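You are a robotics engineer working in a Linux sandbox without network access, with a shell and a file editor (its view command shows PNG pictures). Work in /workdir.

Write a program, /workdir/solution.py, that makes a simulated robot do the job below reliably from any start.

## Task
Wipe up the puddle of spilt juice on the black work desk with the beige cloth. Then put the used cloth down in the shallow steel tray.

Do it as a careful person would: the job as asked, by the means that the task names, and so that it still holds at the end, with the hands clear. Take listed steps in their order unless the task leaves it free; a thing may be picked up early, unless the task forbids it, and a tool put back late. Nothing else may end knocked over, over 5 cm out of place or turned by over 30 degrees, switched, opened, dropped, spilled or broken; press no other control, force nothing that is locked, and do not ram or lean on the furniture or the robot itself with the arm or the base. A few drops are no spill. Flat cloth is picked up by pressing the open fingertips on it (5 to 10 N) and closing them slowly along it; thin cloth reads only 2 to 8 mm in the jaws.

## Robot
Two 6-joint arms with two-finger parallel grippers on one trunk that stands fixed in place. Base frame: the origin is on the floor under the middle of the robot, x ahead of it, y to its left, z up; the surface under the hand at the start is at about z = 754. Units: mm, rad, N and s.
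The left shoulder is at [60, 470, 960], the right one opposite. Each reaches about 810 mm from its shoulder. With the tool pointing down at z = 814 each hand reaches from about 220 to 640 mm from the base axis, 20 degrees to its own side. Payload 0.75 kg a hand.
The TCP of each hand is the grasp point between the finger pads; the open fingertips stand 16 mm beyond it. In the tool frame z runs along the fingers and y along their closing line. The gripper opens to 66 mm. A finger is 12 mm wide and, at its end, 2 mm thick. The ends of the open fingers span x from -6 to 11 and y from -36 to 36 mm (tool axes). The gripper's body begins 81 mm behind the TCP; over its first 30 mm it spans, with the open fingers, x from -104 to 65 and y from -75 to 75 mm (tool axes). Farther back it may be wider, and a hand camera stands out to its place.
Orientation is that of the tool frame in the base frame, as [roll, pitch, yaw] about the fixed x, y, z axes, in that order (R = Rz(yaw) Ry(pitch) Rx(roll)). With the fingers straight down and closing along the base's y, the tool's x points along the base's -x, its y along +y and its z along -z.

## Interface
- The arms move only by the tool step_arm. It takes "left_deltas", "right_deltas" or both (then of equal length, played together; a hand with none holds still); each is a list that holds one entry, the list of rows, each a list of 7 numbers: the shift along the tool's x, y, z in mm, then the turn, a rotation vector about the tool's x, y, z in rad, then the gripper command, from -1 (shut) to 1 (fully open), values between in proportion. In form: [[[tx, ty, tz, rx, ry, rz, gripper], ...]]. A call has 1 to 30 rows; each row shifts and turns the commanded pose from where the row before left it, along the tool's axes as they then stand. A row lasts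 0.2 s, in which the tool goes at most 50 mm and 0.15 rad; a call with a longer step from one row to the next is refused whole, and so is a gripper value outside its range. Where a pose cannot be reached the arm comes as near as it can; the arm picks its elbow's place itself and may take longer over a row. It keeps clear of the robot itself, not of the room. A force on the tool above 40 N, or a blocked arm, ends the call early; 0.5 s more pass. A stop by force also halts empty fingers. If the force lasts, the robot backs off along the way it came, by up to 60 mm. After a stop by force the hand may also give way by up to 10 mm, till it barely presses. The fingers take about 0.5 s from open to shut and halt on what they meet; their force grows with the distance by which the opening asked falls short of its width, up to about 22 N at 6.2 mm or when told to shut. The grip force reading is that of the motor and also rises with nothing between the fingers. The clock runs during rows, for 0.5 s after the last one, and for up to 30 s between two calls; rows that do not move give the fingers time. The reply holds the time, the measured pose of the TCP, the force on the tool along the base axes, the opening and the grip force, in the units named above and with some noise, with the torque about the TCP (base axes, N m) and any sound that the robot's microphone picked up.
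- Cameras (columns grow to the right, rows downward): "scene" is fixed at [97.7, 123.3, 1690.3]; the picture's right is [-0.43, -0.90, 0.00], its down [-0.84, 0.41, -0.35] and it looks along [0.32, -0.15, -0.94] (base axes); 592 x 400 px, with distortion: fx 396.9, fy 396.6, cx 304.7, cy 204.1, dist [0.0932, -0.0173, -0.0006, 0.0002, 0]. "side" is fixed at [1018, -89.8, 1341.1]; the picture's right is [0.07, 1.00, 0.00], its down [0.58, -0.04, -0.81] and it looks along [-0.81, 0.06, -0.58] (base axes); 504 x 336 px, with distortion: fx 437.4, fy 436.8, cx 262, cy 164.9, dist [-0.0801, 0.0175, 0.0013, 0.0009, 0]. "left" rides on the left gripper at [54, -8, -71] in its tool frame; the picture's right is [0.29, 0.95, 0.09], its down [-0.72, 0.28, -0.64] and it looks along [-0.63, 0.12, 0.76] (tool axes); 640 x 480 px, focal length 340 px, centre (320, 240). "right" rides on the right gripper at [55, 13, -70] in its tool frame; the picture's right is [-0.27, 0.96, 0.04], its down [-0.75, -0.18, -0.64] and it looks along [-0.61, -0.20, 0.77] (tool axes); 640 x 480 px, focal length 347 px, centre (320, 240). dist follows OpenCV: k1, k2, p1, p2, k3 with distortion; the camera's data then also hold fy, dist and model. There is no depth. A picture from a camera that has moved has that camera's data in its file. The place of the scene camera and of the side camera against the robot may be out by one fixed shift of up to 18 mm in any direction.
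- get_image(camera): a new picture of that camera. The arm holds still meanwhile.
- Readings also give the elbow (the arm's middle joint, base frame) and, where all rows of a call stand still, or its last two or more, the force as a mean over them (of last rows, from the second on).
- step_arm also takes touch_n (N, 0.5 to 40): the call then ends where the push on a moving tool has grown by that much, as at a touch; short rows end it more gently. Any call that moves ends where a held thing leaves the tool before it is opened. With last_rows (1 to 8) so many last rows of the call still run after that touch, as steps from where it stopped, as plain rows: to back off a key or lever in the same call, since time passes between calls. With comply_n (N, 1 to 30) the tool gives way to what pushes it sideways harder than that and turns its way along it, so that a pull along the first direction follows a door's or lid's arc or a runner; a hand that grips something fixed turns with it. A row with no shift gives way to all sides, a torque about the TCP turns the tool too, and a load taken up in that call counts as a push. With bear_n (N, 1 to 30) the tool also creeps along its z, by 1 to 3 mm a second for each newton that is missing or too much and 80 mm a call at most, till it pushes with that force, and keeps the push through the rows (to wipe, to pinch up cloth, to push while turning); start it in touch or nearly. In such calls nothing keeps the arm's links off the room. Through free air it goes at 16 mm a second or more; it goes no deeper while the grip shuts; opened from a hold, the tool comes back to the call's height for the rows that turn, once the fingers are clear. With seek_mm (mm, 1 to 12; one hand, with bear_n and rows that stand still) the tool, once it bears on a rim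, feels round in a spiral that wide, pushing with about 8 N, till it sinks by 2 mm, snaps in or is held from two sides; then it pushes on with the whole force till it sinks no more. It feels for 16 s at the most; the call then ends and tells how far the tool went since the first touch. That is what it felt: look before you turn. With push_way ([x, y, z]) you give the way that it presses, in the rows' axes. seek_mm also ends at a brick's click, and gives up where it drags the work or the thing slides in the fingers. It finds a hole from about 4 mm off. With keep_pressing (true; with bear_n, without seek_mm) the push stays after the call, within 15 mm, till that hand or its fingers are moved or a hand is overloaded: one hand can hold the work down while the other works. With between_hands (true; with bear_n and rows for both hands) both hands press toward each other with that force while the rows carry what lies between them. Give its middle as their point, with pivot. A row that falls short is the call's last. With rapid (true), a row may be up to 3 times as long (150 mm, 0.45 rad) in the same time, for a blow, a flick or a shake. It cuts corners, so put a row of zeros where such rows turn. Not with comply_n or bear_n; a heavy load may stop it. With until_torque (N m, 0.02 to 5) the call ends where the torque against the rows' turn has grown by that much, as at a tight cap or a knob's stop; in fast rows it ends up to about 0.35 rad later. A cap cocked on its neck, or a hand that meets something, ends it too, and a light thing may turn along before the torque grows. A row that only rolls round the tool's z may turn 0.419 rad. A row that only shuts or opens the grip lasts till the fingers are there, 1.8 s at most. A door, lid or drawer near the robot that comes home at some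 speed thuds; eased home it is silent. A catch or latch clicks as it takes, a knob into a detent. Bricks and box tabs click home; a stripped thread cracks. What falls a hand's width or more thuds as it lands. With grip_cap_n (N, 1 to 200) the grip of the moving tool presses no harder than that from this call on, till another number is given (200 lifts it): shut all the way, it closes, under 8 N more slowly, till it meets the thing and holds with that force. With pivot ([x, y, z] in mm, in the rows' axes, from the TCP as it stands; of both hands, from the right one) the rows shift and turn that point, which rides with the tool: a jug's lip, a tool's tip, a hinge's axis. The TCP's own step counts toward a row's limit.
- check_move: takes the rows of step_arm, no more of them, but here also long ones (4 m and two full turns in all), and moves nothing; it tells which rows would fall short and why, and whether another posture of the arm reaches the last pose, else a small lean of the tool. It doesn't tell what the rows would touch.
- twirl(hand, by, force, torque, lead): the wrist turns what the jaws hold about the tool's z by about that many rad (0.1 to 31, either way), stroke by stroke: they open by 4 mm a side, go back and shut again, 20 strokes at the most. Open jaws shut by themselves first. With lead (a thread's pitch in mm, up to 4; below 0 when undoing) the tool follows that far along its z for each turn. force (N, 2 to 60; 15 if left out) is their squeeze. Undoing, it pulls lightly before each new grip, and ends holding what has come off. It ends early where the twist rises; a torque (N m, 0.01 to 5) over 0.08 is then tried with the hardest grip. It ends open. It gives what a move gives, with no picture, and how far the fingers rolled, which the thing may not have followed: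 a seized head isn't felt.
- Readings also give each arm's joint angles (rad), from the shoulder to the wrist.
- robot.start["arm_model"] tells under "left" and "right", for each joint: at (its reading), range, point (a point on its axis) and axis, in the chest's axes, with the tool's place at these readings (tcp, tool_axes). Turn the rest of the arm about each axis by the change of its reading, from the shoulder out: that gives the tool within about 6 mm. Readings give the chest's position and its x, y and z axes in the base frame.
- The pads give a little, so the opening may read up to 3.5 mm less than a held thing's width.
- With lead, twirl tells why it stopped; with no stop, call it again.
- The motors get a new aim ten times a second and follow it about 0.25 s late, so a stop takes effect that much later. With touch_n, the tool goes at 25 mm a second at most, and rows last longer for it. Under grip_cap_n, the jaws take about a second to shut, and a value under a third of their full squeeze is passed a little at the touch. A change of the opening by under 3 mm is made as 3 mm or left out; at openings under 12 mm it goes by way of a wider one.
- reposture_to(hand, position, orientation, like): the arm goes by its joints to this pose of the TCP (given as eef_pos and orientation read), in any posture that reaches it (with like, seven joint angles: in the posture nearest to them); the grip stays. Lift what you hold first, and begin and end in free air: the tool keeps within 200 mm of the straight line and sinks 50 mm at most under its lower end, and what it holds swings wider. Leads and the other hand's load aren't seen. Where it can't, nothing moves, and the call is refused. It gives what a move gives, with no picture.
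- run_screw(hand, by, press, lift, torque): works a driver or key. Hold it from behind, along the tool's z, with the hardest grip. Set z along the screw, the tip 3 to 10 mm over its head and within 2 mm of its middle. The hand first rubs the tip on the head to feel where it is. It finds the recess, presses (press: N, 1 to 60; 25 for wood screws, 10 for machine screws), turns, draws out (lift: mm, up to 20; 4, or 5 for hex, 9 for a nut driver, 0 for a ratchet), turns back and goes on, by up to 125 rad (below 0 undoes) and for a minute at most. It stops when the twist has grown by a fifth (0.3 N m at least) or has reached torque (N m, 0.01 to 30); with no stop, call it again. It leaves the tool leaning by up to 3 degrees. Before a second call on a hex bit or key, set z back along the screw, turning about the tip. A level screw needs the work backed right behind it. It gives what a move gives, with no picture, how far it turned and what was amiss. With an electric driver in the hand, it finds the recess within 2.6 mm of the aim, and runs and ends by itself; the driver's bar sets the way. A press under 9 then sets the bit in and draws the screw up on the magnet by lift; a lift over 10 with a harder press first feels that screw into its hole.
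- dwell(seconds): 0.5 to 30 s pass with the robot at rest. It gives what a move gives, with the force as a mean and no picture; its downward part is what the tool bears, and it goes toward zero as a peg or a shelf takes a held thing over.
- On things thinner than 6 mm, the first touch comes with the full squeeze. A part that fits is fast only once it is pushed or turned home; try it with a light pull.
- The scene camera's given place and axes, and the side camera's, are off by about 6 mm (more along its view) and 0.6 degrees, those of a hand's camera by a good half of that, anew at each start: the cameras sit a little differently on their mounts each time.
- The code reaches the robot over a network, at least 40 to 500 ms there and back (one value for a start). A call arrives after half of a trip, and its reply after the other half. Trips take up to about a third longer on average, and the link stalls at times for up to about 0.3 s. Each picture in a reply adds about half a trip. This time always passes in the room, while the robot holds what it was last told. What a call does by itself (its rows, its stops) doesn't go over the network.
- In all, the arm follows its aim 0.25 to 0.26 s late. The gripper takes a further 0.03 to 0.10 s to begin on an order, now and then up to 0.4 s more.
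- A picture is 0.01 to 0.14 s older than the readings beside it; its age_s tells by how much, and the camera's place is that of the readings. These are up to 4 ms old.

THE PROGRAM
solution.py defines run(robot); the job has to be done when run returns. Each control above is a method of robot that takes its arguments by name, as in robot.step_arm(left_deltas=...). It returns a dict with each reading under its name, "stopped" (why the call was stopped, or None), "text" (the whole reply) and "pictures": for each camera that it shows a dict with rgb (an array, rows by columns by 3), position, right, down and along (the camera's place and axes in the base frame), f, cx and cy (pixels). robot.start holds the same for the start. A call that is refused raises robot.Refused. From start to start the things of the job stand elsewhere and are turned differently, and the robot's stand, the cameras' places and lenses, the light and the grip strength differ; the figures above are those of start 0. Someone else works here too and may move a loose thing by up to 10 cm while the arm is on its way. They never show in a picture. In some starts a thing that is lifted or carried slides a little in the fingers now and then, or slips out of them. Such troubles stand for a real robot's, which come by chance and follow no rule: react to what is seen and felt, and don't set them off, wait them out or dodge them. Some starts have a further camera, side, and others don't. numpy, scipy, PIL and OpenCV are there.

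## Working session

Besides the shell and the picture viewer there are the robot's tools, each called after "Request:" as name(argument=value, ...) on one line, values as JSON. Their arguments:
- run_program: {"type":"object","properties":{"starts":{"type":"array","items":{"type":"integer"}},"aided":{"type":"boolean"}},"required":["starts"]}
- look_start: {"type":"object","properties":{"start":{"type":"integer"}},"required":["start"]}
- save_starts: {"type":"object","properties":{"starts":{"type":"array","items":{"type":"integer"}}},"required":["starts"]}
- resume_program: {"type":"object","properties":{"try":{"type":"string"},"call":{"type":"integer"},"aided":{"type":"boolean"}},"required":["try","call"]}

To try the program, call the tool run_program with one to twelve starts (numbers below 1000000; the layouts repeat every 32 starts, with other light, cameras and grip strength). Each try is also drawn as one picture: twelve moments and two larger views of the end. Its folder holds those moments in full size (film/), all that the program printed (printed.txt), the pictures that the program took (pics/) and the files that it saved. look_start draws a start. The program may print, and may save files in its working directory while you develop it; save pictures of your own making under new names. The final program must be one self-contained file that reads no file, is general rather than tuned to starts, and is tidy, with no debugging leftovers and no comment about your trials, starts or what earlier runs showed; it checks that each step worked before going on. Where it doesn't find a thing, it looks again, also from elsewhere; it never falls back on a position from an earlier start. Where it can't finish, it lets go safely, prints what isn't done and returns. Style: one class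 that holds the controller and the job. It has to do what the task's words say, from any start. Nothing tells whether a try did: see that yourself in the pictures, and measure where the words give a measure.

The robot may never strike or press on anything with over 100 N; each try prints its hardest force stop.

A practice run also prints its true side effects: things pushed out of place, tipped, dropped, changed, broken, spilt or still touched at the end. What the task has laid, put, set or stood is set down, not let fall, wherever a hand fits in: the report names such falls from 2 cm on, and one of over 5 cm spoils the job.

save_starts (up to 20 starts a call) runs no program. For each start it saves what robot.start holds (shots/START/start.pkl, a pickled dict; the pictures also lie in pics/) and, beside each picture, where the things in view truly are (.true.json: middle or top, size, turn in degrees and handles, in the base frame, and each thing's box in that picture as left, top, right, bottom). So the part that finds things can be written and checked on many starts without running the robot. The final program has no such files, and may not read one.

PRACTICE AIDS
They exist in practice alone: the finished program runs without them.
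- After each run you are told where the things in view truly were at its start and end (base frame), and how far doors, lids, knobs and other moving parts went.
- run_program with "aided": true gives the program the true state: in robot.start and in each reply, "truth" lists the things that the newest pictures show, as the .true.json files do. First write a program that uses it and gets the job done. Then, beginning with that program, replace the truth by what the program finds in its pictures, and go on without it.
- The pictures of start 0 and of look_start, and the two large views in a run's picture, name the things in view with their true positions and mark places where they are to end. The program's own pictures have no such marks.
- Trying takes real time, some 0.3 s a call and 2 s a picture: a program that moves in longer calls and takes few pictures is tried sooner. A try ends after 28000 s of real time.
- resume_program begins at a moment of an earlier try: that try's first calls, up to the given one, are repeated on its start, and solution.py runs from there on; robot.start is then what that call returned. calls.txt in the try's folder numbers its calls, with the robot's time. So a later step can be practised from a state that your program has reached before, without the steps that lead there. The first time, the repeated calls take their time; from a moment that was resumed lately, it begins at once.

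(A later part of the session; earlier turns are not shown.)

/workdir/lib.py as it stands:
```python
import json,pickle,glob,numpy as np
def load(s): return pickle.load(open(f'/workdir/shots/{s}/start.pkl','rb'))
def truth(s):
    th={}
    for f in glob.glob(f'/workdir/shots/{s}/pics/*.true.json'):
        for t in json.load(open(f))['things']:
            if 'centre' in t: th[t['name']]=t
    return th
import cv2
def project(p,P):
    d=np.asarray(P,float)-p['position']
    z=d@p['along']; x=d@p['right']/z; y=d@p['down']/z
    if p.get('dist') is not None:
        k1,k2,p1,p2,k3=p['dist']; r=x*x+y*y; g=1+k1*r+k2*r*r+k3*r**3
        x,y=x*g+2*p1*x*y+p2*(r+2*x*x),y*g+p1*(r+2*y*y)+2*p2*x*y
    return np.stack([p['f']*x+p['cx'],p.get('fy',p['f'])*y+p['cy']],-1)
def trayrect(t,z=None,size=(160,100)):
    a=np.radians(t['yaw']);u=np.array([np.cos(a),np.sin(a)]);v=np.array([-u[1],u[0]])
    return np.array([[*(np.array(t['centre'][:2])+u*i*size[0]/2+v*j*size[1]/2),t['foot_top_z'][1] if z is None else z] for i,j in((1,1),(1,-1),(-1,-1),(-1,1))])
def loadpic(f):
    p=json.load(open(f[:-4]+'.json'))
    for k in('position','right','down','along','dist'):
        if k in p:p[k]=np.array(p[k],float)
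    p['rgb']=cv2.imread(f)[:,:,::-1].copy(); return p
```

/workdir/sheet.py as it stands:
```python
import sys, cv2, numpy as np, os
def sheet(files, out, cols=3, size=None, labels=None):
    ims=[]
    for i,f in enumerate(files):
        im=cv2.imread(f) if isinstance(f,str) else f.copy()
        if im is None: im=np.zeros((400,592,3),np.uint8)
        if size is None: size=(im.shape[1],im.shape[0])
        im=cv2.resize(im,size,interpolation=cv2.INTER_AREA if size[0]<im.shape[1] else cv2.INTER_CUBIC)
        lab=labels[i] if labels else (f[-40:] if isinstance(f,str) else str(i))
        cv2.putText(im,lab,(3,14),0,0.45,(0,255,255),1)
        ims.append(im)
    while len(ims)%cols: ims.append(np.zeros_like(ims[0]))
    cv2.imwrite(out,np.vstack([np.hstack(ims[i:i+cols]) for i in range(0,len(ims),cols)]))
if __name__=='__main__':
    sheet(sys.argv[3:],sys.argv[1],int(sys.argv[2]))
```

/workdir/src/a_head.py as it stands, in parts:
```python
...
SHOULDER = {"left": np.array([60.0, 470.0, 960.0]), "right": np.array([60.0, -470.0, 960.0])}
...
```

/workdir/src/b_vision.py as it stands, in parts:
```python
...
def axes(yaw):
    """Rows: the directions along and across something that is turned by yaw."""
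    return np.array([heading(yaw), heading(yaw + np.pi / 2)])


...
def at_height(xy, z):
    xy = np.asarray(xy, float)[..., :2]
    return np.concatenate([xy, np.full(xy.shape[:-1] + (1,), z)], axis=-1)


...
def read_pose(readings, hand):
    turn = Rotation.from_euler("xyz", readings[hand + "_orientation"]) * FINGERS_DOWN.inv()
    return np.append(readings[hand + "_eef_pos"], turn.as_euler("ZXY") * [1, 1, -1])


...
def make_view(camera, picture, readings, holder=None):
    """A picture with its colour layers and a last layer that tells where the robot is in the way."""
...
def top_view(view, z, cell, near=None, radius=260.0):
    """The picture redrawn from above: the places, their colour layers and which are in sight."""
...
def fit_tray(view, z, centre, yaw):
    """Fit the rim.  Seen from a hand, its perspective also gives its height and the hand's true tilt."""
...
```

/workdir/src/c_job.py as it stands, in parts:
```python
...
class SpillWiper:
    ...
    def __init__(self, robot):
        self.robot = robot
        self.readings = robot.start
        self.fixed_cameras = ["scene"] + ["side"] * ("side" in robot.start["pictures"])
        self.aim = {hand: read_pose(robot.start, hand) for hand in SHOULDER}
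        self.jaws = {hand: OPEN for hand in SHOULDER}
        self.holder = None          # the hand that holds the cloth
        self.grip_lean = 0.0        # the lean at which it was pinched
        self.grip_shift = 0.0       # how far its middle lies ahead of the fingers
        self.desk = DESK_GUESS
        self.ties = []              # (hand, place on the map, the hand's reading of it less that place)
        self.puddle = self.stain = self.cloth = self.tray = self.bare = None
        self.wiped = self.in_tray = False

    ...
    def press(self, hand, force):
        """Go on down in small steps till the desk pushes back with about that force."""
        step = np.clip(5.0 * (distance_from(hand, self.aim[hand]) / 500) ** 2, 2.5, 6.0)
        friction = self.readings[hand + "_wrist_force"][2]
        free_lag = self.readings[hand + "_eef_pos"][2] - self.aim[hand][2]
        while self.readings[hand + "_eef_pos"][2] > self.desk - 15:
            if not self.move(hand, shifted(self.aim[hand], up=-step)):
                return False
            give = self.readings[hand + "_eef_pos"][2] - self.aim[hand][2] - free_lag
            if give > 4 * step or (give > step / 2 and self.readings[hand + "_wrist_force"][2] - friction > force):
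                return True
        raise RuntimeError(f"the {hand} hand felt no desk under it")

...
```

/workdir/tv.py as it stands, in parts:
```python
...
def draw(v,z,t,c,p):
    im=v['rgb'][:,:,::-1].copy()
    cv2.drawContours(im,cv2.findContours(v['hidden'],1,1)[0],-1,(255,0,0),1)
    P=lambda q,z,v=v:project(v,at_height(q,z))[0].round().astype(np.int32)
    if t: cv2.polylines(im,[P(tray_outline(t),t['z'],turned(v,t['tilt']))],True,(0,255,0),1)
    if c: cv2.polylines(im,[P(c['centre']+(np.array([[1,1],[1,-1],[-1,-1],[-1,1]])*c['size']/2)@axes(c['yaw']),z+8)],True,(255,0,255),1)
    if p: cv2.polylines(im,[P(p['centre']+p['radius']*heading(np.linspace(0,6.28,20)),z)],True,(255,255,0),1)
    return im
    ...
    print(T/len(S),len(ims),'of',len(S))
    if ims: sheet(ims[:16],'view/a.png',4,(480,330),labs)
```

Request:
run_program(starts=[13,20,8,5], aided=true)

```text
start 13: the program ran to its end; ended at 117 s after 88 calls; force stops 0; side effects: none; picture: runs/009_start13/film.png
truly, at the start (base frame, mm): beige cloth middle [646.0, -126.0, 746.0], its own corners [[728.0, -41.0, 748.0], [722.0, -55.0, 751.0], [722.0, -80.0, 755.0], [725.0, -40.0, 745.0]], 26% lying open; steel tool tray top [432.0, 159.0, 744.0], turned -3.0 degrees; steel tool tray middle [432.0, 159.0, 749.0], turned -3.0 degrees; nail sticker sheet middle [597.0, 16.0, 741.0], its own corners [[577.0, -32.0, 740.0], [637.0, -17.0, 740.0], [618.0, 63.0, 740.0], [557.0, 48.0, 740.0]], 100% lying open; silver stud pouch middle [664.0, 232.0, 743.0]; black bead pouch middle [683.0, 83.0, 747.0]; empty film wrapper middle [687.0, 175.0, 743.0], its own corners [[649.0, 186.0, 745.0], [650.0, 164.0, 740.0], [725.0, 162.0, 745.0], [725.0, 184.0, 741.0]], 87%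 lying open; pink bead pouch middle [654.0, 307.0, 743.0]; pearl bead pouch middle [723.0, 112.0, 743.0]; gold stud pouch middle [719.0, -4.0, 744.0]
truly, at the end (base frame, mm): beige cloth middle [428.0, 152.0, 769.0], its own corners [[384.0, 145.0, 748.0], [406.0, 96.0, 763.0], [354.0, 113.0, 775.0], [407.0, 132.0, 746.0]], 17% lying open; steel tool tray top [432.0, 159.0, 744.0], turned -3.0 degrees; practice tile middle [277.0, -759.0, 745.0], turned -92.0 degrees; practice tile middle [364.0, -776.0, 745.0], turned -55.0 degrees; steel tool tray middle [432.0, 159.0, 749.0], turned -3.0 degrees
The juice is wiped up and the cloth lies in the tray.
t 116.8 steps ['survey', 'pick_up', 'wipe', 'lay_down', 'pick_up', 'put_in_tray']

start 20: the program ran to its end; ended at 144 s after 90 calls; force stops 0; side effects: none; picture: runs/009_start20/film.png
truly, at the start (base frame, mm): beige cloth middle [471.0, -545.0, 749.0], its own corners [[589.0, -538.0, 751.0], [575.0, -544.0, 754.0], [558.0, -562.0, 758.0], [587.0, -535.0, 747.0]], 26% lying open; steel tool tray top [486.0, 29.0, 746.0], turned 25.0 degrees; nail sticker sheet middle [531.0, -408.0, 744.0], its own corners [[484.0, -429.0, 743.0], [538.0, -459.0, 743.0], [577.0, -387.0, 743.0], [523.0, -357.0, 743.0]], 100% lying open; steel tool tray middle [486.0, 29.0, 752.0], turned 25.0 degrees; gold stud pouch middle [607.0, -505.0, 747.0]; black bead pouch middle [639.0, -416.0, 750.0]
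truly, at the end (base frame, mm): beige cloth middle [477.0, 34.0, 772.0], its own corners [[487.0, 103.0, 749.0], [452.0, 84.0, 758.0], [482.0, 102.0, 785.0], [479.0, 49.0, 750.0]], 15% lying open; steel tool tray top [486.0, 29.0, 746.0], turned 25.0 degrees; nail sticker sheet middle [531.0, -408.0, 744.0], its own corners [[484.0, -429.0, 743.0], [538.0, -459.0, 743.0], [577.0, -387.0, 743.0], [523.0, -357.0, 743.0]], 100% lying open; gold stud pouch middle [607.0, -505.0, 747.0]
The juice is wiped up and the cloth lies in the tray.
t 142.2 steps ['survey', 'pick_up', 'wipe', 'wipe', 'put_in_tray']

start 8: the program ran to its end; ended at 79 s after 57 calls; force stops 0; side effects: none; picture: runs/009_start8/film.png
truly, at the start (base frame, mm): 
truly, at the end (base frame, mm): beige cloth middle [790.0, 335.0, 789.0], its own corners [[776.0, 275.0, 763.0], [734.0, 254.0, 779.0], [710.0, 293.0, 776.0], [785.0, 315.0, 765.0]], 15% lying open; steel tool tray top [767.0, 334.0, 763.0], turned 4.0 degrees; gold stud pouch middle [470.0, 477.0, 763.0]; pearl bead pouch middle [468.0, 361.0, 762.0]; black bead pouch middle [508.0, 390.0, 766.0]; nail lamp cord middle [526.0, -434.0, 768.0]; empty film wrapper middle [506.0, 299.0, 762.0], its own corners [[545.0, 288.0, 764.0], [543.0, 310.0, 760.0], [468.0, 310.0, 764.0], [468.0, 288.0, 760.0]], 87% lying open; nail sticker sheet middle [592.0, 460.0, 760.0], its own corners [[611.0, 508.0, 760.0], [551.0, 491.0, 760.0], [573.0, 412.0, 760.0], [633.0, 428.0, 760.0]], 100% lying open; silver stud pouch middle [522.0, 242.0, 762.0]; nail lamp middle [670.0, -398.0, 804.0], turned 94.0 degrees
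The juice is wiped up and the cloth lies in the tray.
t 78.4 steps ['survey', 'pick_up', 'wipe', 'put_in_tray']

start 5: the program ran to its end; ended at 139 s after 81 calls; force stops 0; side effects: none; picture: runs/009_start5/film.png
truly, at the start (base frame, mm): beige cloth middle [318.0, -481.0, 761.0], its own corners [[437.0, -476.0, 763.0], [422.0, -482.0, 766.0], [405.0, -500.0, 770.0], [434.0, -473.0, 759.0]], 26% lying open; steel tool tray top [343.0, 57.0, 758.0], turned 44.0 degrees; steel tool tray middle [343.0, 57.0, 764.0], turned 44.0 degrees; nail sticker sheet middle [381.0, -345.0, 755.0], its own corners [[333.0, -365.0, 755.0], [387.0, -396.0, 755.0], [428.0, -325.0, 755.0], [374.0, -294.0, 755.0]], 100% lying open; gold stud pouch middle [455.0, -444.0, 758.0]; black bead pouch middle [489.0, -356.0, 762.0]; pearl bead pouch middle [538.0, -363.0, 758.0]; empty film wrapper middle [555.0, -292.0, 757.0], its own corners [[536.0, -258.0, 760.0], [522.0, -274.0, 755.0], [574.0, -327.0, 760.0], [590.0, -312.0, 756.0]], 87% lying open; silver stud pouch middle [578.0, -235.0, 758.0]; pink bead pouch middle [623.0, -174.0, 758.0]
truly, at the end (base frame, mm): beige cloth middle [356.0, 46.0, 782.0], its own corners [[348.0, 39.0, 761.0], [355.0, 129.0, 761.0], [381.0, 121.0, 776.0], [384.0, 65.0, 760.0]], 18% lying open; steel tool tray top [343.0, 57.0, 758.0], turned 44.0 degrees; gold stud pouch middle [455.0, -444.0, 758.0]; nail sticker sheet middle [381.0, -345.0, 755.0], its own corners [[333.0, -365.0, 755.0], [387.0, -396.0, 755.0], [428.0, -325.0, 755.0], [374.0, -294.0, 755.0]], 100% lying open; black bead pouch middle [489.0, -356.0, 762.0]
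The juice is wiped up and the cloth lies in the tray.
t 137.6 steps ['survey', 'pick_up', 'wipe', 'wipe', 'put_in_tray']
```

```bash
cd /workdir; ls runs/009_start13; cat > show.py <<'EOF'
"""show.py pattern cols run... : sheet of the saved views whose tag matches"""
import sys,pickle,re,cv2,numpy as np,glob
from sheet import sheet
from lib import project
def views(run):
    f=glob.glob(f'/workdir/runs/{run}/**/views.pkl',recursive=True)[0]
    V=pickle.load(open(f,'rb'))
    for v in V: v['picture']['rgb']=cv2.imdecode(v['picture']['png'],1)[:,:,::-1].copy()
    return V
def crop(v,half=190,at=None):
    p=v['picture'];im=p['rgb'][:,:,::-1]
    if v['camera'] in('left','right'): return im.copy()
    if at is None:
        at=v['truth']['beige cloth']['centre'] if 'beige cloth' in v['truth'] else v['readings'][v['holder']+'_eef_pos'] if v['holder'] else [*v['tray']['centre'],770] if v['tray'] else None
    if at is None: return im.copy()
    u=project(p,at);k=p['f']*half/((np.array(at)-p['position'])@p['along'])/200
    return cv2.warpAffine(im,np.array([[k,0,u[0]-200*k],[0,k,u[1]-150*k]]),(400,300),flags=cv2.INTER_CUBIC|cv2.WARP_INVERSE_MAP)
if __name__=='__main__':
    ims=[];labs=[];cols=int(sys.argv[2])
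    for run in sys.argv[3:]:
        for v in views(run):
            if re.search(sys.argv[1],v['tag']): ims.append(crop(v));labs.append(run.split('start')[1]+' '+v['tag'].replace('-snap',''))
    w=min(480,1800//cols);sheet(ims[:40],'view/a.png',cols,(w,w*3//4),labs)
EOF
python3 show.py side 6 009_start13 009_start8; cut -c1-170 runs/009_start13/log.txt | grep -v "look\|choose" | head -75
```

```text
calls.txt
film
film.png
log.txt
pics
printed.txt
solution.py
views.pkl
survey t=0.0 cpu=0.3
    #1 t=2.6 l [284.6, 467.6, 1017.3] [-0.0, -1.0, -0.0] e=[4.6, -2.4, -2.7] F=[11.9, -0.2, 2.3] w=66.0
    #1 t=2.6 r [281.7, -469.6, 1015.1] [0.0, 1.0, -0.0] e=[1.7, 0.4, -4.9] F=[11.2, 1.1, 2.4] w=66.0
  locate tray <f> -> {'centre': [418.62, 144.74], 'yaw': -0.06, 'z': 766.84, 'tilt': [0.0, 0.0, 0.0], 'error': 2.89, 'whole': True, 'score': 1.21}
  locate puddle <f> -> {'centre': [415.0, -46.25], 'radius': 33.66, 'score': 3.56, 'whole': True}
  locate cloth <f> -> {'centre': [625.57, -130.98], 'size': [164.92, 147.21], 'yaw': 0.03, 'score': 2.52, 'whole': True}
    #6 t=6.3 l [400.6, 148.6, 900.4] [-3.0, -0.0, 0.0] e=[1.9, 2.7, 5.4] F=[-12.6, 11.3, -1.0] w=66.0
    #7 t=7.4 l [402.3, 144.3, 859.0] [-3.0, -1.0, 1.0] e=[3.6, -1.6, 9.0] F=[2.0, -1.8, 5.5] w=66.0
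    #8 t=8.8 l [398.1, 145.2, 823.7] [-3.0, 0.0, 0.0] e=[3.1, -2.2, 7.7] F=[1.9, -1.7, 5.8] w=66.0
  tie left {'centre': [418.62, 144.74], 'yaw': -0.06, 'z': 766.84, 'tilt': [0.0, 0.0, 0.0], 'error': 2.89, 'whole': True, 'score': 1.21} None -> None
    #10 t=10.3 l [392.4, 148.3, 878.8] [-4.0, 2.0, -2.0] e=[-2.6, 0.9, -16.2] F=[0.8, -0.8, -8.4] w=66.0
    #11 t=12.9 l [280.9, 472.0, 1018.8] [-0.0, -1.0, -0.0] e=[0.9, 2.0, -1.2] F=[12.7, -1.0, 2.2] w=66.0
    #12 t=16.1 r [395.2, -73.5, 897.0] [51.0, 0.0, 0.0] e=[-1.2, -3.8, 2.0] F=[-12.2, -16.2, -2.1] w=66.0
    #13 t=17.3 r [398.3, -69.5, 847.1] [51.0, -0.0, 1.0] e=[1.9, 0.2, 7.1] F=[3.4, 2.7, 5.2] w=66.0
    #14 t=18.7 r [397.4, -69.4, 815.5] [51.0, -0.0, 0.0] e=[3.0, 0.6, 7.6] F=[3.7, 3.1, 5.3] w=66.0
  tie right {'centre': [415.0, -46.25], 'radius': 33.66, 'score': 3.56, 'whole': True} {'centre': [425.0, -47.5], 'radius': 30.44, 'score': 3.46, 'whole': True} -> None
  survey -> None ties=[('r', [10.0, -1.2])] desk=750.0
pick_up t=18.7 cpu=1.4
    #16 t=20.4 r [392.2, -73.4, 880.1] [51.0, -0.0, -3.0] e=[-2.2, -3.4, -14.9] F=[0.3, -0.4, -7.6] w=66.0
    #17 t=22.6 r [621.4, -133.8, 895.7] [7.0, 0.0, 31.0] e=[-3.0, -0.6, 0.7] F=[-20.6, -14.9, 0.3] w=66.0
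    #18 t=23.9 r [624.6, -132.3, 834.7] [7.0, 1.0, 32.0] e=[0.2, 0.9, 7.7] F=[4.0, 3.2, 4.7] w=66.0
    #19 t=25.3 r [625.5, -133.8, 800.9] [7.0, -0.0, 32.0] e=[1.3, 0.4, 6.6] F=[3.4, 2.2, 5.0] w=66.0
    #21 t=26.2 r [625.5, -134.0, 796.3] [7.0, -0.0, 32.0] e=[1.3, 0.2, 8.0] F=[4.4, 2.5, 4.6] w=66.0
    #22 t=27.0 r [623.7, -134.7, 785.1] [7.0, -0.0, 31.0] e=[-0.5, -0.5, 2.8] F=[-16.2, -11.8, 4.8] w=66.0
    #23 t=27.8 r [623.5, -134.7, 776.7] [6.0, -1.0, 31.0] e=[-0.7, -0.5, 0.4] F=[-19.3, -13.8, 6.1] w=66.0
    #24 t=28.5 r [624.2, -133.9, 771.7] [6.0, -1.0, 31.0] e=[0.0, 0.3, 1.4] F=[-12.6, -9.8, 5.2] w=66.0
    #25 t=29.3 r [624.0, -134.1, 765.8] [7.0, -1.0, 31.0] e=[-0.2, 0.1, 1.5] F=[-18.9, -14.4, 5.6] w=66.0
    #26 t=30.1 r [625.8, -133.0, 764.1] [7.0, -1.0, 31.0] e=[1.6, 1.2, 5.8] F=[-18.4, -13.6, 7.5] w=66.0
    #27 t=30.8 r [627.4, -132.5, 763.4] [7.0, -0.0, 32.0] e=[3.2, 1.7, 11.1] F=[-18.5, -13.0, 10.4] w=66.0
    #28 t=31.6 r [629.1, -131.7, 763.1] [7.0, -0.0, 32.0] e=[4.9, 2.5, 16.8] F=[-15.0, -11.7, 12.8] w=66.0
    #30 t=35.5 r [629.8, -129.6, 762.4] [7.0, 0.0, 33.0] e=[5.6, 4.6, 16.1] F=[-10.1, -9.0, 10.8] w=9.3
    #31 t=37.6 r [620.6, -134.0, 867.9] [7.0, -1.0, 29.0] e=[-3.6, 0.2, -27.1] F=[-1.6, -0.7, -8.4] w=9.1
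  pick_up -> None ties=[('r', [10.0, -1.2])] desk=750.0
wipe t=37.6 cpu=1.6
    #32 t=40.3 r [471.1, -69.3, 874.0] [68.0, 1.0, 7.0] e=[0.1, -3.8, -21.0] F=[5.1, 4.0, -6.5] w=9.1
    #34 t=41.8 r [476.6, -64.0, 824.5] [68.0, -0.0, 9.0] e=[5.6, 1.5, 7.5] F=[4.3, 2.4, 4.8] w=9.1
    #35 t=43.1 r [468.6, -66.5, 793.4] [69.0, -0.0, 9.0] e=[3.2, 0.6, 8.9] F=[3.4, 3.3, 5.6] w=9.1
    #36 t=43.9 r [468.2, -66.5, 787.5] [69.0, -0.0, 9.0] e=[2.8, 0.6, 9.0] F=[4.1, 3.1, 5.5] w=9.1
    #37 t=44.6 r [468.6, -66.6, 779.5] [69.0, -0.0, 8.0] e=[3.2, 0.5, 7.0] F=[-1.4, -1.5, 5.2] w=9.1
    #38 t=45.4 r [468.7, -66.4, 774.3] [69.0, -0.0, 8.0] e=[3.3, 0.7, 7.8] F=[-0.7, -0.6, 5.3] w=9.1
    #39 t=46.1 r [469.1, -66.0, 770.9] [69.0, -0.0, 9.0] e=[3.7, 1.1, 10.4] F=[0.5, -0.9, 7.4] w=9.1
    #40 t=46.9 r [469.9, -65.4, 767.8] [69.0, -0.0, 9.0] e=[4.5, 1.7, 13.3] F=[-6.0, -5.9, 9.9] w=9.1
    #41 t=47.7 r [470.6, -64.7, 766.1] [69.0, -1.0, 9.0] e=[5.2, 2.4, 17.6] F=[-6.2, -6.6, 12.4] w=9.1
    #43 t=54.4 r [449.9, -56.1, 764.6] [69.0, -1.0, 10.0] e=[31.3, -6.5, 16.1] F=[16.9, 12.4, 9.1] w=9.2
    #44 t=59.5 r [415.1, -41.8, 765.1] [70.0, -0.0, 10.0] e=[-3.5, 7.8, 16.6] F=[-13.4, -10.0, 11.1] w=9.2
    #45 t=61.7 r [416.1, -53.0, 875.9] [70.0, 1.0, 6.0] e=[-2.5, -3.4, -19.1] F=[-2.0, -0.8, -7.9] w=9.2
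    #46 t=63.5 r [473.5, -192.9, 886.0] [54.0, 1.0, 6.0] e=[-3.5, 1.2, -9.0] F=[16.5, 11.6, -1.6] w=9.1
  locate wiped place <f> -> {'centre': [415.0, -46.25], 'radius': 0.0}
  wipe -> None
lay_down t=63.5 cpu=2.3
    #50 t=66.2 r [326.9, -23.4, 897.1] [116.0, -0.0, -0.0] e=[2.6, -1.0, 2.1] F=[-10.2, -17.0, -1.8] w=9.0
    #52 t=67.9 r [327.7, -21.3, 815.9] [117.0, -1.0, 0.0] e=[3.4, 1.1, 6.9] F=[2.7, 3.9, 4.9] w=9.0
    #53 t=69.3 r [324.9, -21.9, 783.9] [117.0, -0.0, -0.0] e=[4.1, 1.6, 6.8] F=[1.9, 3.7, 4.6] w=9.0
    #55 t=76.1 r [323.5, -22.2, 781.7] [118.0, -0.0, -0.0] e=[2.7, 1.3, 4.6] F=[2.5, 5.7, 4.9] w=39.2
    #56 t=77.9 r [319.6, -26.9, 878.3] [118.0, 2.0, -1.0] e=[-1.2, -3.4, -16.7] F=[0.2, -1.4, -9.0] w=39.3
  lay_down left -> None
pick_up t=77.9 cpu=2.5
    #58 t=81.8 r [282.8, -468.3, 1022.0] [1.0, 1.0, -0.0] e=[2.8, 1.7, 2.0] F=[10.7, 1.0, 3.4] w=39.3
  locate cloth <f> -> {'centre': [304.71, -26.45], 'size': [166.23, 126.8], 'yaw': 2.27, 'score': 1.91, 'whole': True}
    #60 t=85.8 l [313.3, -25.0, 899.3] [-50.0, 0.0, 6.0] e=[1.1, 2.4, 4.3] F=[-10.8, 21.0, -3.0] w=66.0
    #61 t=87.1 l [314.8, -29.9, 836.5] [-50.0, 0.0, 7.0] e=[2.6, -2.5, 9.5] F=[1.3, -3.1, 5.2] w=66.0
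    #62 t=88.6 l [313.3, -28.9, 801.3] [-50.0, 0.0, 6.0] e=[3.7, -4.0, 8.8] F=[-1.2, 1.9, 5.4] w=66.0
    #64 t=89.5 l [312.7, -28.7, 795.7] [-50.0, -0.0, 6.0] e=[3.1, -3.8, 9.2] F=[2.7, -4.1, 5.2] w=66.0
    #65 t=90.3 l [313.2, -28.6, 789.2] [-50.0, -0.0, 6.0] e=[3.6, -3.7, 8.7] F=[1.6, -3.5, 5.0] w=66.0
    #66 t=91.1 l [313.3, -28.2, 783.9] [-50.0, 0.0, 6.0] e=[3.7, -3.3, 9.4] F=[1.3, -3.4, 4.5] w=66.0
    #67 t=91.8 l [313.3, -27.8, 778.4] [-50.0, 0.0, 6.0] e=[3.7, -2.9, 9.9] F=[2.4, -3.5, 4.6] w=66.0
    #68 t=92.6 l [313.3, -27.4, 771.2] [-50.0, -0.0, 6.0] e=[3.7, -2.5, 8.7] F=[1.1, 0.6, 5.1] w=66.0
    #69 t=93.3 l [313.4, -27.7, 766.6] [-50.0, -0.0, 6.0] e=[3.8, -2.8, 10.1] F=[1.7, -3.8, 5.5] w=66.0
    #70 t=94.1 l [313.7, -28.0, 762.2] [-50.0, -0.0, 6.0] e=[4.1, -3.1, 11.7] F=[0.5, -1.0, 7.0] w=65.9
    #71 t=94.9 l [313.5, -28.0, 760.3] [-50.0, -0.0, 6.0] e=[3.9, -3.1, 15.8] F=[-8.9, 16.7, 12.9] w=66.0
    #73 t=98.8 l [314.3, -28.0, 759.8] [-50.0, 0.0, 6.0] e=[4.7, -3.1, 15.3] F=[-7.9, 15.9, 13.0] w=12.8
    #74 t=101.0 l [308.8, -21.0, 873.0] [-50.0, 1.0, 3.0] e=[-0.8, 3.9, -22.0] F=[-0.5, -2.0, -8.9] w=12.5
  pick_up -> None ties=[('r', [10.0, -1.2])] desk=750.0
put_in_tray t=101.0 cpu=2.8
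    #75 t=104.0 l [383.4, 270.7, 886.9] [-19.0, -0.0, 4.0] e=[-1.8, -2.8, -8.1] F=[13.5, -9.0, -3.5] w=12.2
```

View /workdir/view/a.png

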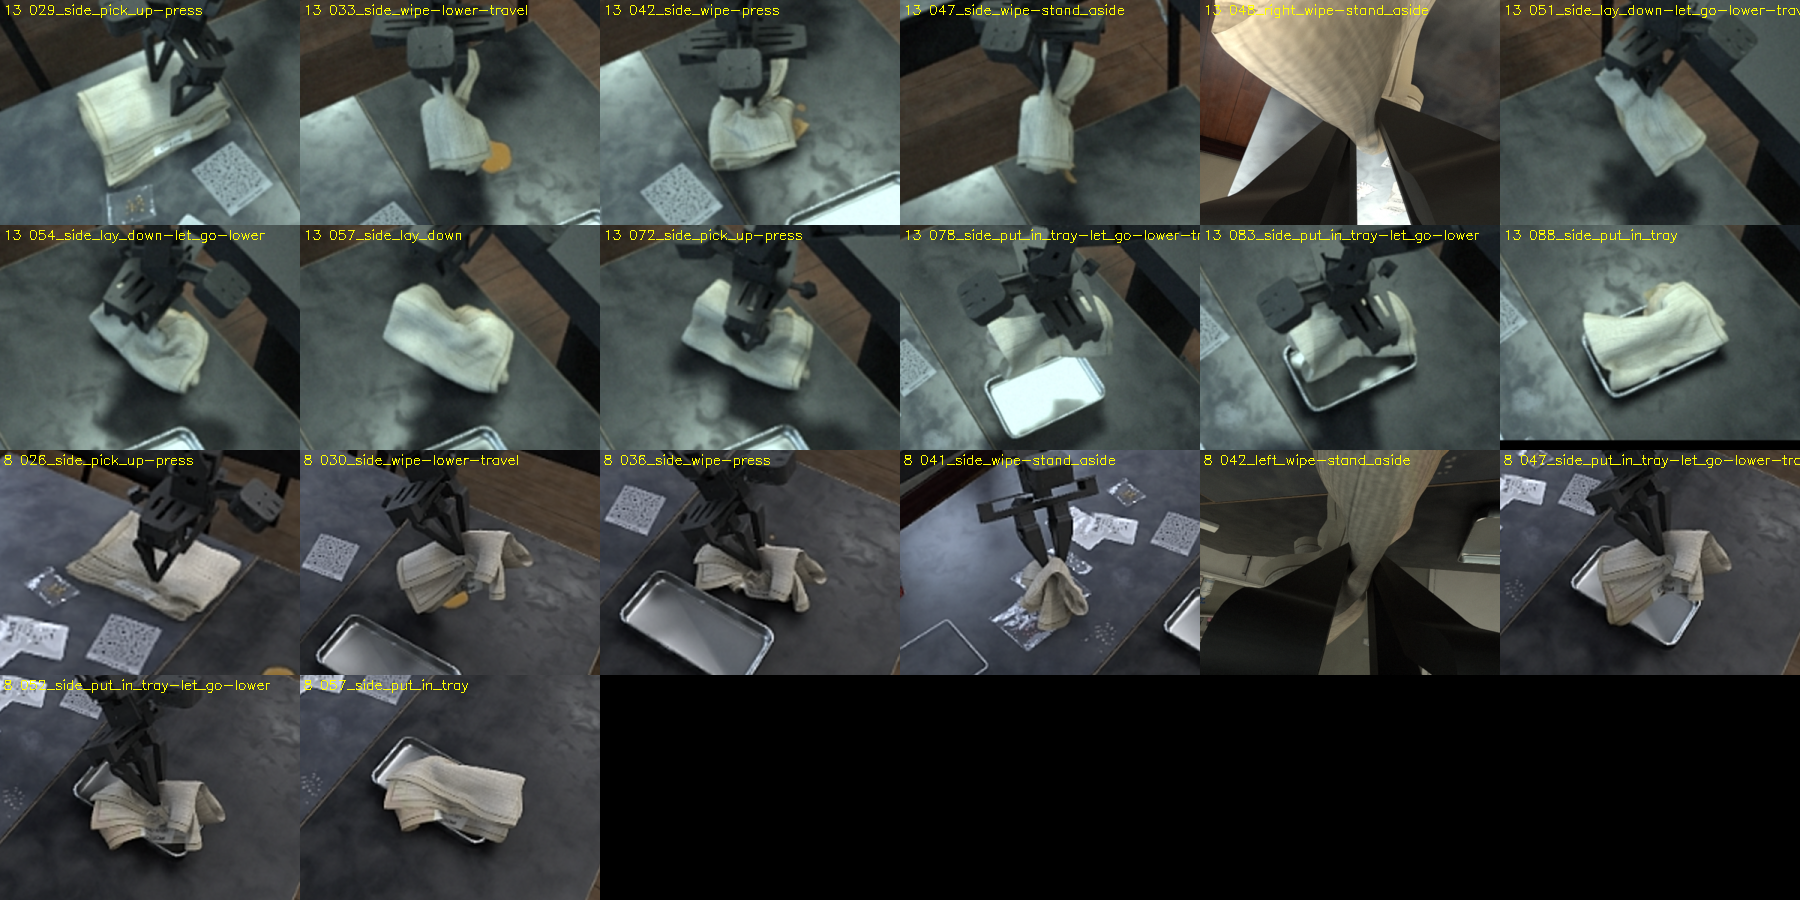

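```bash
cd /workdir && python3 show.py '(left|right)_(survey|pick|put)' 5 009_start13 009_start8 009_start20 009_start5; grep -h "tie \|wiped place\|survey ->" runs/009_*/log.txt | sed 's/.z.: [0-9.]*, .tilt.: \[0.0, 0.0, 0.0\], //' | cut -c1-290
```

```text
  tie left {'centre': [418.62, 144.74], 'yaw': -0.06, 'error': 2.89, 'whole': True, 'score': 1.21} None -> None
  tie right {'centre': [415.0, -46.25], 'radius': 33.66, 'score': 3.56, 'whole': True} {'centre': [425.0, -47.5], 'radius': 30.44, 'score': 3.46, 'whole': True} -> None
  survey -> None ties=[('r', [10.0, -1.2])] desk=750.0
  locate wiped place <f> -> {'centre': [415.0, -46.25], 'radius': 0.0}
  tie right {'centre': [479.37, 24.68], 'yaw': -2.71, 'error': 2.14, 'whole': True, 'score': 1.29} None -> None
  tie right {'centre': [366.25, -332.5], 'radius': 32.04, 'score': 3.33, 'whole': True} {'centre': [365.0, -333.75], 'radius': 31.87, 'score': 3.5, 'whole': True} -> None
  survey -> None ties=[('r', [-1.2, -1.2])] desk=750.0
  locate wiped place <f> -> {'centre': [370.0, -315.0], 'radius': 28.53}
  locate wiped place <f> -> {'centre': [366.25, -332.5], 'radius': 0.0}
  tie right {'centre': [339.8, 44.6], 'yaw': -2.38, 'error': 1.21, 'whole': True, 'score': 1.38} None -> None
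  tie right {'centre': [218.75, -280.0], 'radius': 34.12, 'score': 3.46, 'whole': True} {'centre': [228.75, -262.5], 'radius': 34.82, 'score': 3.36, 'whole': True} -> None
  survey -> None ties=[('r', [10.0, 17.5])] desk=750.0
  locate wiped place <f> -> {'centre': [200.0, -278.75], 'radius': 19.76}
  locate wiped place <f> -> {'centre': [218.75, -280.0], 'radius': 0.0}
  tie left {'centre': [772.59, 330.51], 'yaw': 0.06, 'z': 766.99, 'tilt': [-0.0, 0.0, 0.0], 'error': 0.56, 'whole': True, 'score': 1.44} None -> None
  tie left {'centre': [766.25, 515.0], 'radius': 34.39, 'score': 3.52, 'whole': True} {'centre': [776.25, 525.0], 'radius': 37.17, 'score': 3.41, 'whole': True} -> None
  survey -> None ties=[('l', [10.0, 10.0])] desk=750.0
  locate wiped place <f> -> {'centre': [766.25, 515.0], 'radius': 0.0}
```

View /workdir/view/a.png

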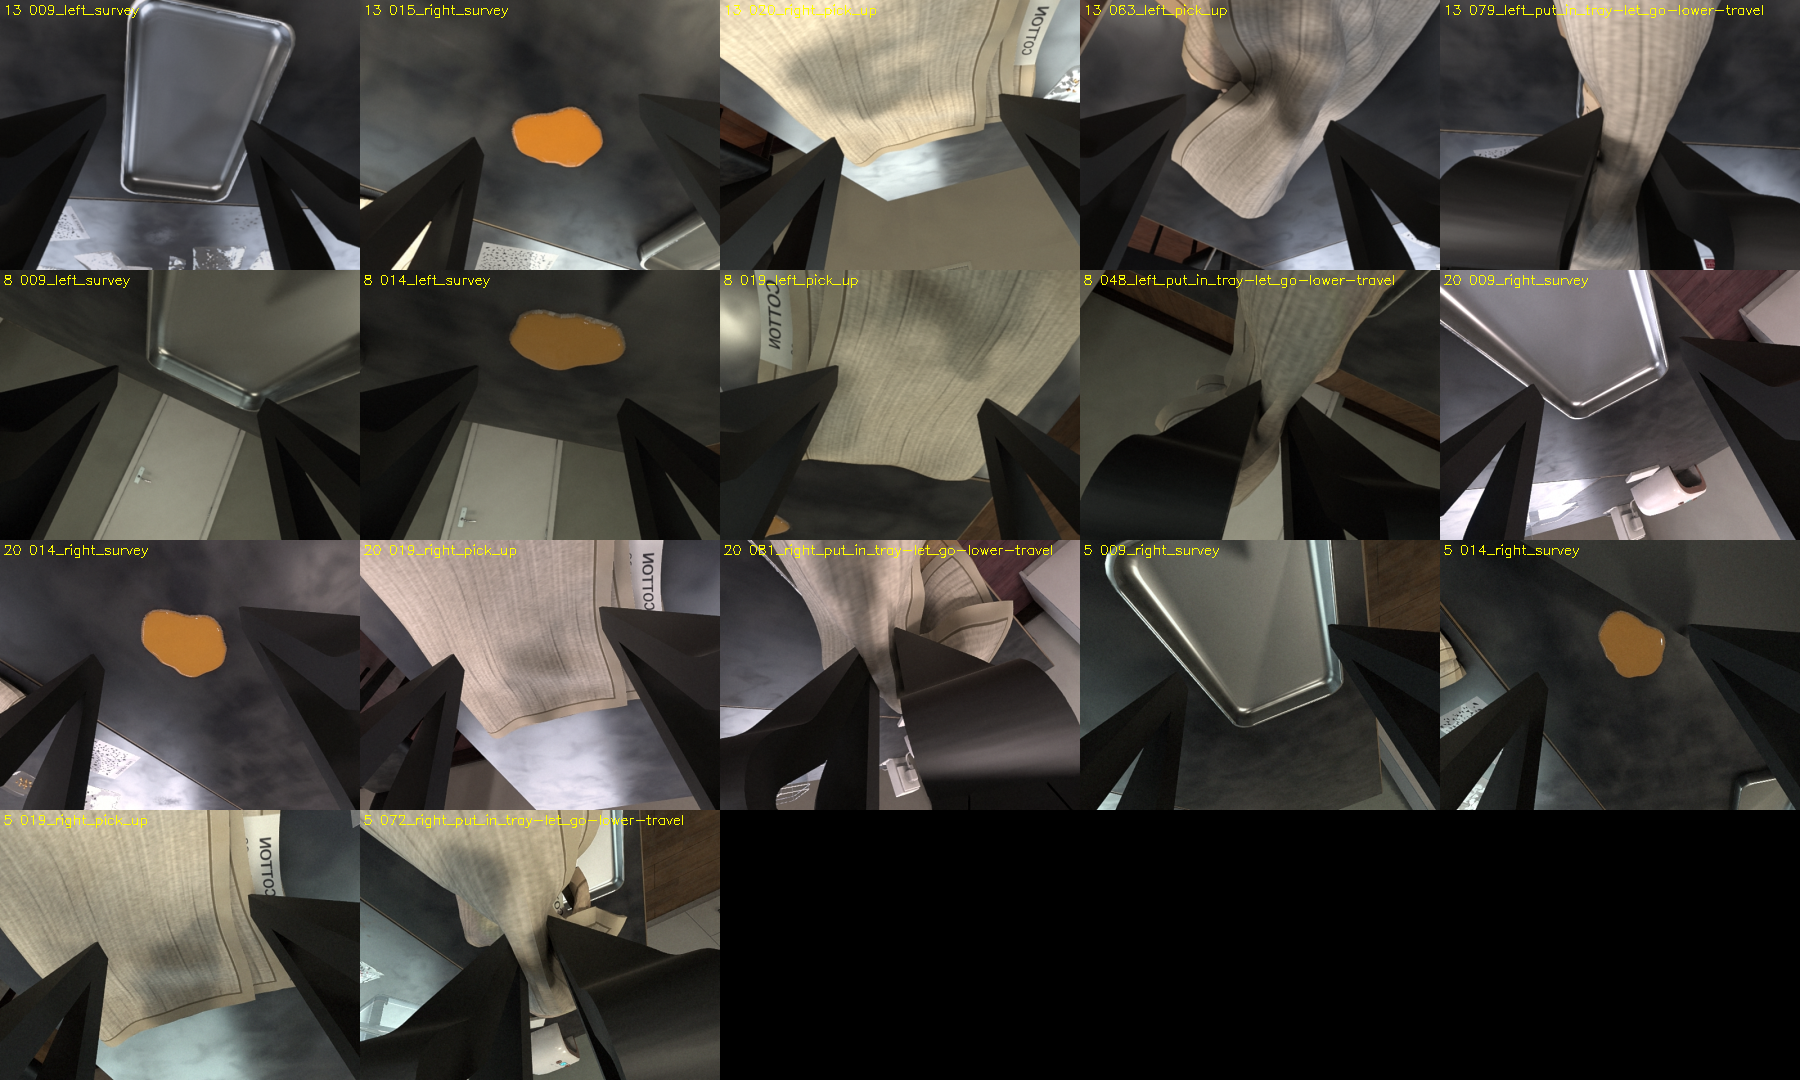

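```bash
cd /workdir && cat > t6.py <<'EOF'
import sys,re
from show import views
exec(open('tv.py').read().split("if __name__")[0])
ims=[]
_rl=rim_line
def rim_line(view,tray,axis,sign,reach):
    r=_rl(view,tray,axis,sign,reach)
    L.append((reach,r));return r
for run in sys.argv[1:]:
    V=[v for v in views(run) if re.search('(left|right)_survey',v['tag'])][0]
    v=make_view(V['camera'],V['picture'],V['readings']);L=[]
    t=fit_tray(v,750.,V['tray']['centre'],V['tray']['yaw'])
    T=V['truth'].get('steel tool tray')
    print(run,[(int(a),None if r is None else round(float(r[1]),2)) for a,r in L],t and {k:np.round(x,2).tolist() for k,x in t.items() if k!='whole'},T and (T['centre'],T['yaw'],T['foot_top_z']))
    im=draw(v,750.,t,None,None)
    for i,(a,r) in enumerate(L):
        if r: cv2.line(im,*map(tuple,r[0].astype(int).tolist()),[(0,0,255),(0,255,255),(255,0,255)][min(i//4,2)],1)
    ims.append(im)
sheet(ims,'view/a.png',4 if len(ims)>4 else 2,(480,360) if len(ims)>4 else (640,480))
EOF
python3 t6.py 009_start13 009_start8 009_start20 009_start5
```

```text
009_start13 [(26, 0.73), (26, None), (26, 0.89), (26, None)] None ([432.0, 159.0, 749.0], -3.0, [740.0, 758.0])
009_start8 [(26, 0.33), (26, None), (26, None), (26, 0.97)] None None
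009_start20 [(26, None), (26, 1.2), (26, None), (26, None)] None ([486.0, 29.0, 752.0], 25.0, [743.0, 761.0])
009_start5 [(26, None), (26, 1.38), (26, None), (26, None)] None ([343.0, 57.0, 764.0], 44.0, [755.0, 773.0])
```

View /workdir/view/a.png

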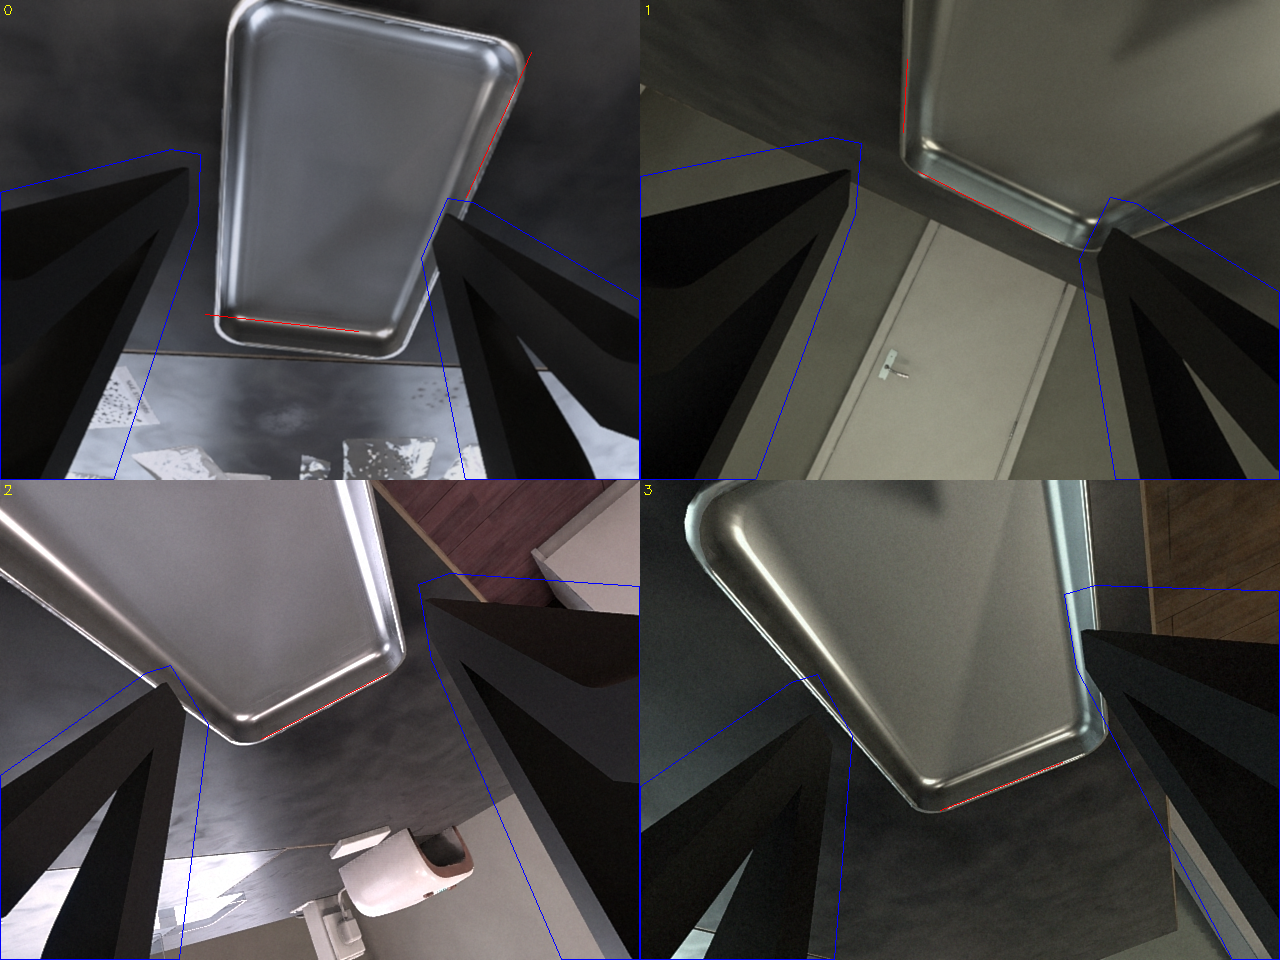

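```bash
cd /workdir && cat > t7.py <<'EOF'
import sys,re
from show import views,crop
exec(open('tv.py').read().split("if __name__")[0])
ims=[];labs=[]
for run in sys.argv[1:]:
    for V in views(run):
        if re.search('scene_wipe-locate',V['tag']):
            v=make_view('scene',V['picture'],V['readings'],V['holder'])
            g,l,seen=top_view(v,750.,1.5,V['puddle']['centre'],150)
            px=project(v,at_height(g,750))[0].astype(np.float32)
            rgb=cv2.remap(v['rgb'],px,None,1)[:,:,::-1]
            w=cv2.GaussianBlur(l[...,1],(0,0),4)
            ims.append(np.hstack([np.clip(rgb*1.7,0,255).astype(np.uint8),cv2.applyColorMap(np.clip((w+0.1)/0.4*255,0,255).astype(np.uint8),cv2.COLORMAP_JET)//(2-seen[...,None]).astype(np.uint8)]));labs.append(run+' '+V['tag'][:3])
sheet(ims,'view/b.png',4,(400,200),labs)
EOF
python3 t7.py 009_start13 009_start8 009_start20 009_start5
cat > t8.py <<'EOF'
import sys,re
from show import views,crop
exec(open('tv.py').read().split("if __name__")[0])
for run in sys.argv[1:]:
    print(run)
    for V in views(run):
        if V['camera']=='side' and 'beige cloth' in V['truth']:
            h=V['holder'] or min(SHOULDER,key=lambda h:V['readings'][h+'_eef_pos'][2]);p=read_pose(V['readings'],h);T=V['truth']['beige cloth']
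            if p[2]>950: continue
            d=np.array(T['centre'])-p[:3];C=(np.array(T['corners'])[:,:2]-p[:2])@axes(p[3]).T
            print('  ',V['tag'][9:-5].ljust(32),'z',round(p[2]),np.degrees(p[4:]).round(),np.append(axes(p[3])@d[:2],d[2]).round(),C.round().astype(int).tolist())
EOF
python3 t8.py 009_start13 009_start8 009_start20 009_start5;  python3 show.py '_side' 7 009_start20 009_start5
```

```text
009_start13
   pick_up-press                    z 763 [-0. 32.] [ 22.   6. -17.] [[96, -70], [114, 80], [-51, 81], [-64, -55]]
   wipe-lower-travel                z 874 [1. 7.] [  3.   4. -41.] [[54, -26], [65, 46], [-70, 40], [-69, -24]]
   wipe-press                       z 766 [-1.  9.] [  8.   5. -10.] [[83, -51], [71, 55], [-53, 59], [-73, -15]]
   wipe-stand_aside                 z 886 [1. 6.] [  3.   1. -41.] [[52, -39], [74, 27], [-68, 45], [-75, -11]]
   lay_down-let_go-lower-travel     z 897 [-0. -0.] [  1.   2. -40.] [[-74, -13], [50, -35], [66, 34], [-67, 44]]
   lay_down-let_go-lower            z 784 [-0. -0.] [  5.   5. -21.] [[-72, -20], [84, -43], [66, 49], [-65, 45]]
   lay_down                         z 878 [ 2. -1.] [   5.   -4. -117.] [[-70, -46], [95, -45], [66, 50], [-70, 44]]
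   pick_up-press                    z 760 [-0.  6.] [ 0. 11. -2.] [[81, 43], [-81, 67], [-70, -34], [65, -47]]
   put_in_tray-let_go-lower-travel  z 898 [-0.  1.] [ -0.  -0. -10.] [[74, 26], [-74, 43], [-75, -35], [66, -48]]
   put_in_tray-let_go-lower         z 804 [ 0. -0.] [ -1.  -0. -10.] [[73, 27], [-73, 51], [-73, -38], [66, -47]]
009_start8
   pick_up-press                    z 781 [0. 1.] [-16.  -3. -16.] [[-97, 66], [-103, -85], [59, -75], [66, 63]]
   wipe-lower-travel                z 891 [ 0. 41.] [  8.  -7. -32.] [[-59, -28], [55, -62], [85, 11], [-34, 25]]
   wipe-press                       z 788 [-0. 44.] [ 6. -8. -8.] [[-63, -43], [54, -61], [84, 7], [-38, 45]]
   put_in_tray-let_go-lower-travel  z 890 [-13.  44.] [  8. -12. -30.] [[-63, -8], [-53, -46], [70, -50], [80, 16]]
009_start20
   pick_up-press                    z 766 [1. 0.] [  7.   0. -17.] [[87, -69], [93, 82], [-70, 71], [-75, -67]]
   wipe-lower-travel                z 887 [ 0. -1.] [  3.   4. -33.] [[76, -11], [70, 41], [-61, 54], [-72, -17]]
   wipe-press                       z 774 [-0.  1.] [  4.   3. -15.] [[94, -26], [50, 64], [-73, 49], [-66, -47]]
   wipe-stand_aside                 z 896 [-0. -1.] [  5.   2. -34.] [[77, -15], [69, 43], [-59, 54], [-67, -25]]
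   wipe-lower-travel                z 889 [-0. -1.] [  2.   2. -33.] [[72, -15], [67, 42], [-61, 55], [-71, -24]]
   wipe-press                       z 773 [-0.  1.] [  2.   5. -14.] [[93, -21], [46, 68], [-71, 50], [-67, -47]]
   wipe-stand_aside                 z 897 [-0. -1.] [  5.   4. -34.] [[78, -14], [63, 51], [-58, 56], [-68, -23]]
   put_in_tray-let_go-lower-travel  z 891 [13. 23.] [  9.  16. -35.] [[47, -30], [85, 12], [-51, 66], [-69, 6]]
   put_in_tray-let_go-lower         z 806 [13. 24.] [  6.  16. -30.] [[64, -11], [41, 68], [-56, 67], [-52, -32]]
009_start5
   pick_up-press                    z 776 [0. 0.] [ -2. -14. -16.] [[76, -85], [85, 66], [-78, 57], [-86, -80]]
   wipe-lower-travel                z 948 [-1.  2.] [  2.  -3. -33.] [[-81, 20], [-70, -41], [85, -24], [78, 21]]
   wipe-press                       z 783 [-1.  3.] [  3.  -1. -13.] [[-73, 36], [-62, -46], [87, -47], [74, 50]]
   wipe-stand_aside                 z 948 [0. 4.] [ -1.  -1. -33.] [[-73, -40], [82, -22], [48, 39], [-82, 26]]
   wipe-lower-travel                z 941 [1. 3.] [  1.  -2. -33.] [[-80, 26], [-67, -43], [83, -23], [49, 40]]
   wipe-press                       z 781 [-0.  3.] [-1. -1. -8.] [[-87, 22], [-69, -48], [61, -51], [46, 56]]
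   put_in_tray-let_go-lower-travel  z 947 [ 4. 17.] [  7.  -2. -32.] [[84, -43], [61, 37], [-72, 31], [-66, -37]]
```

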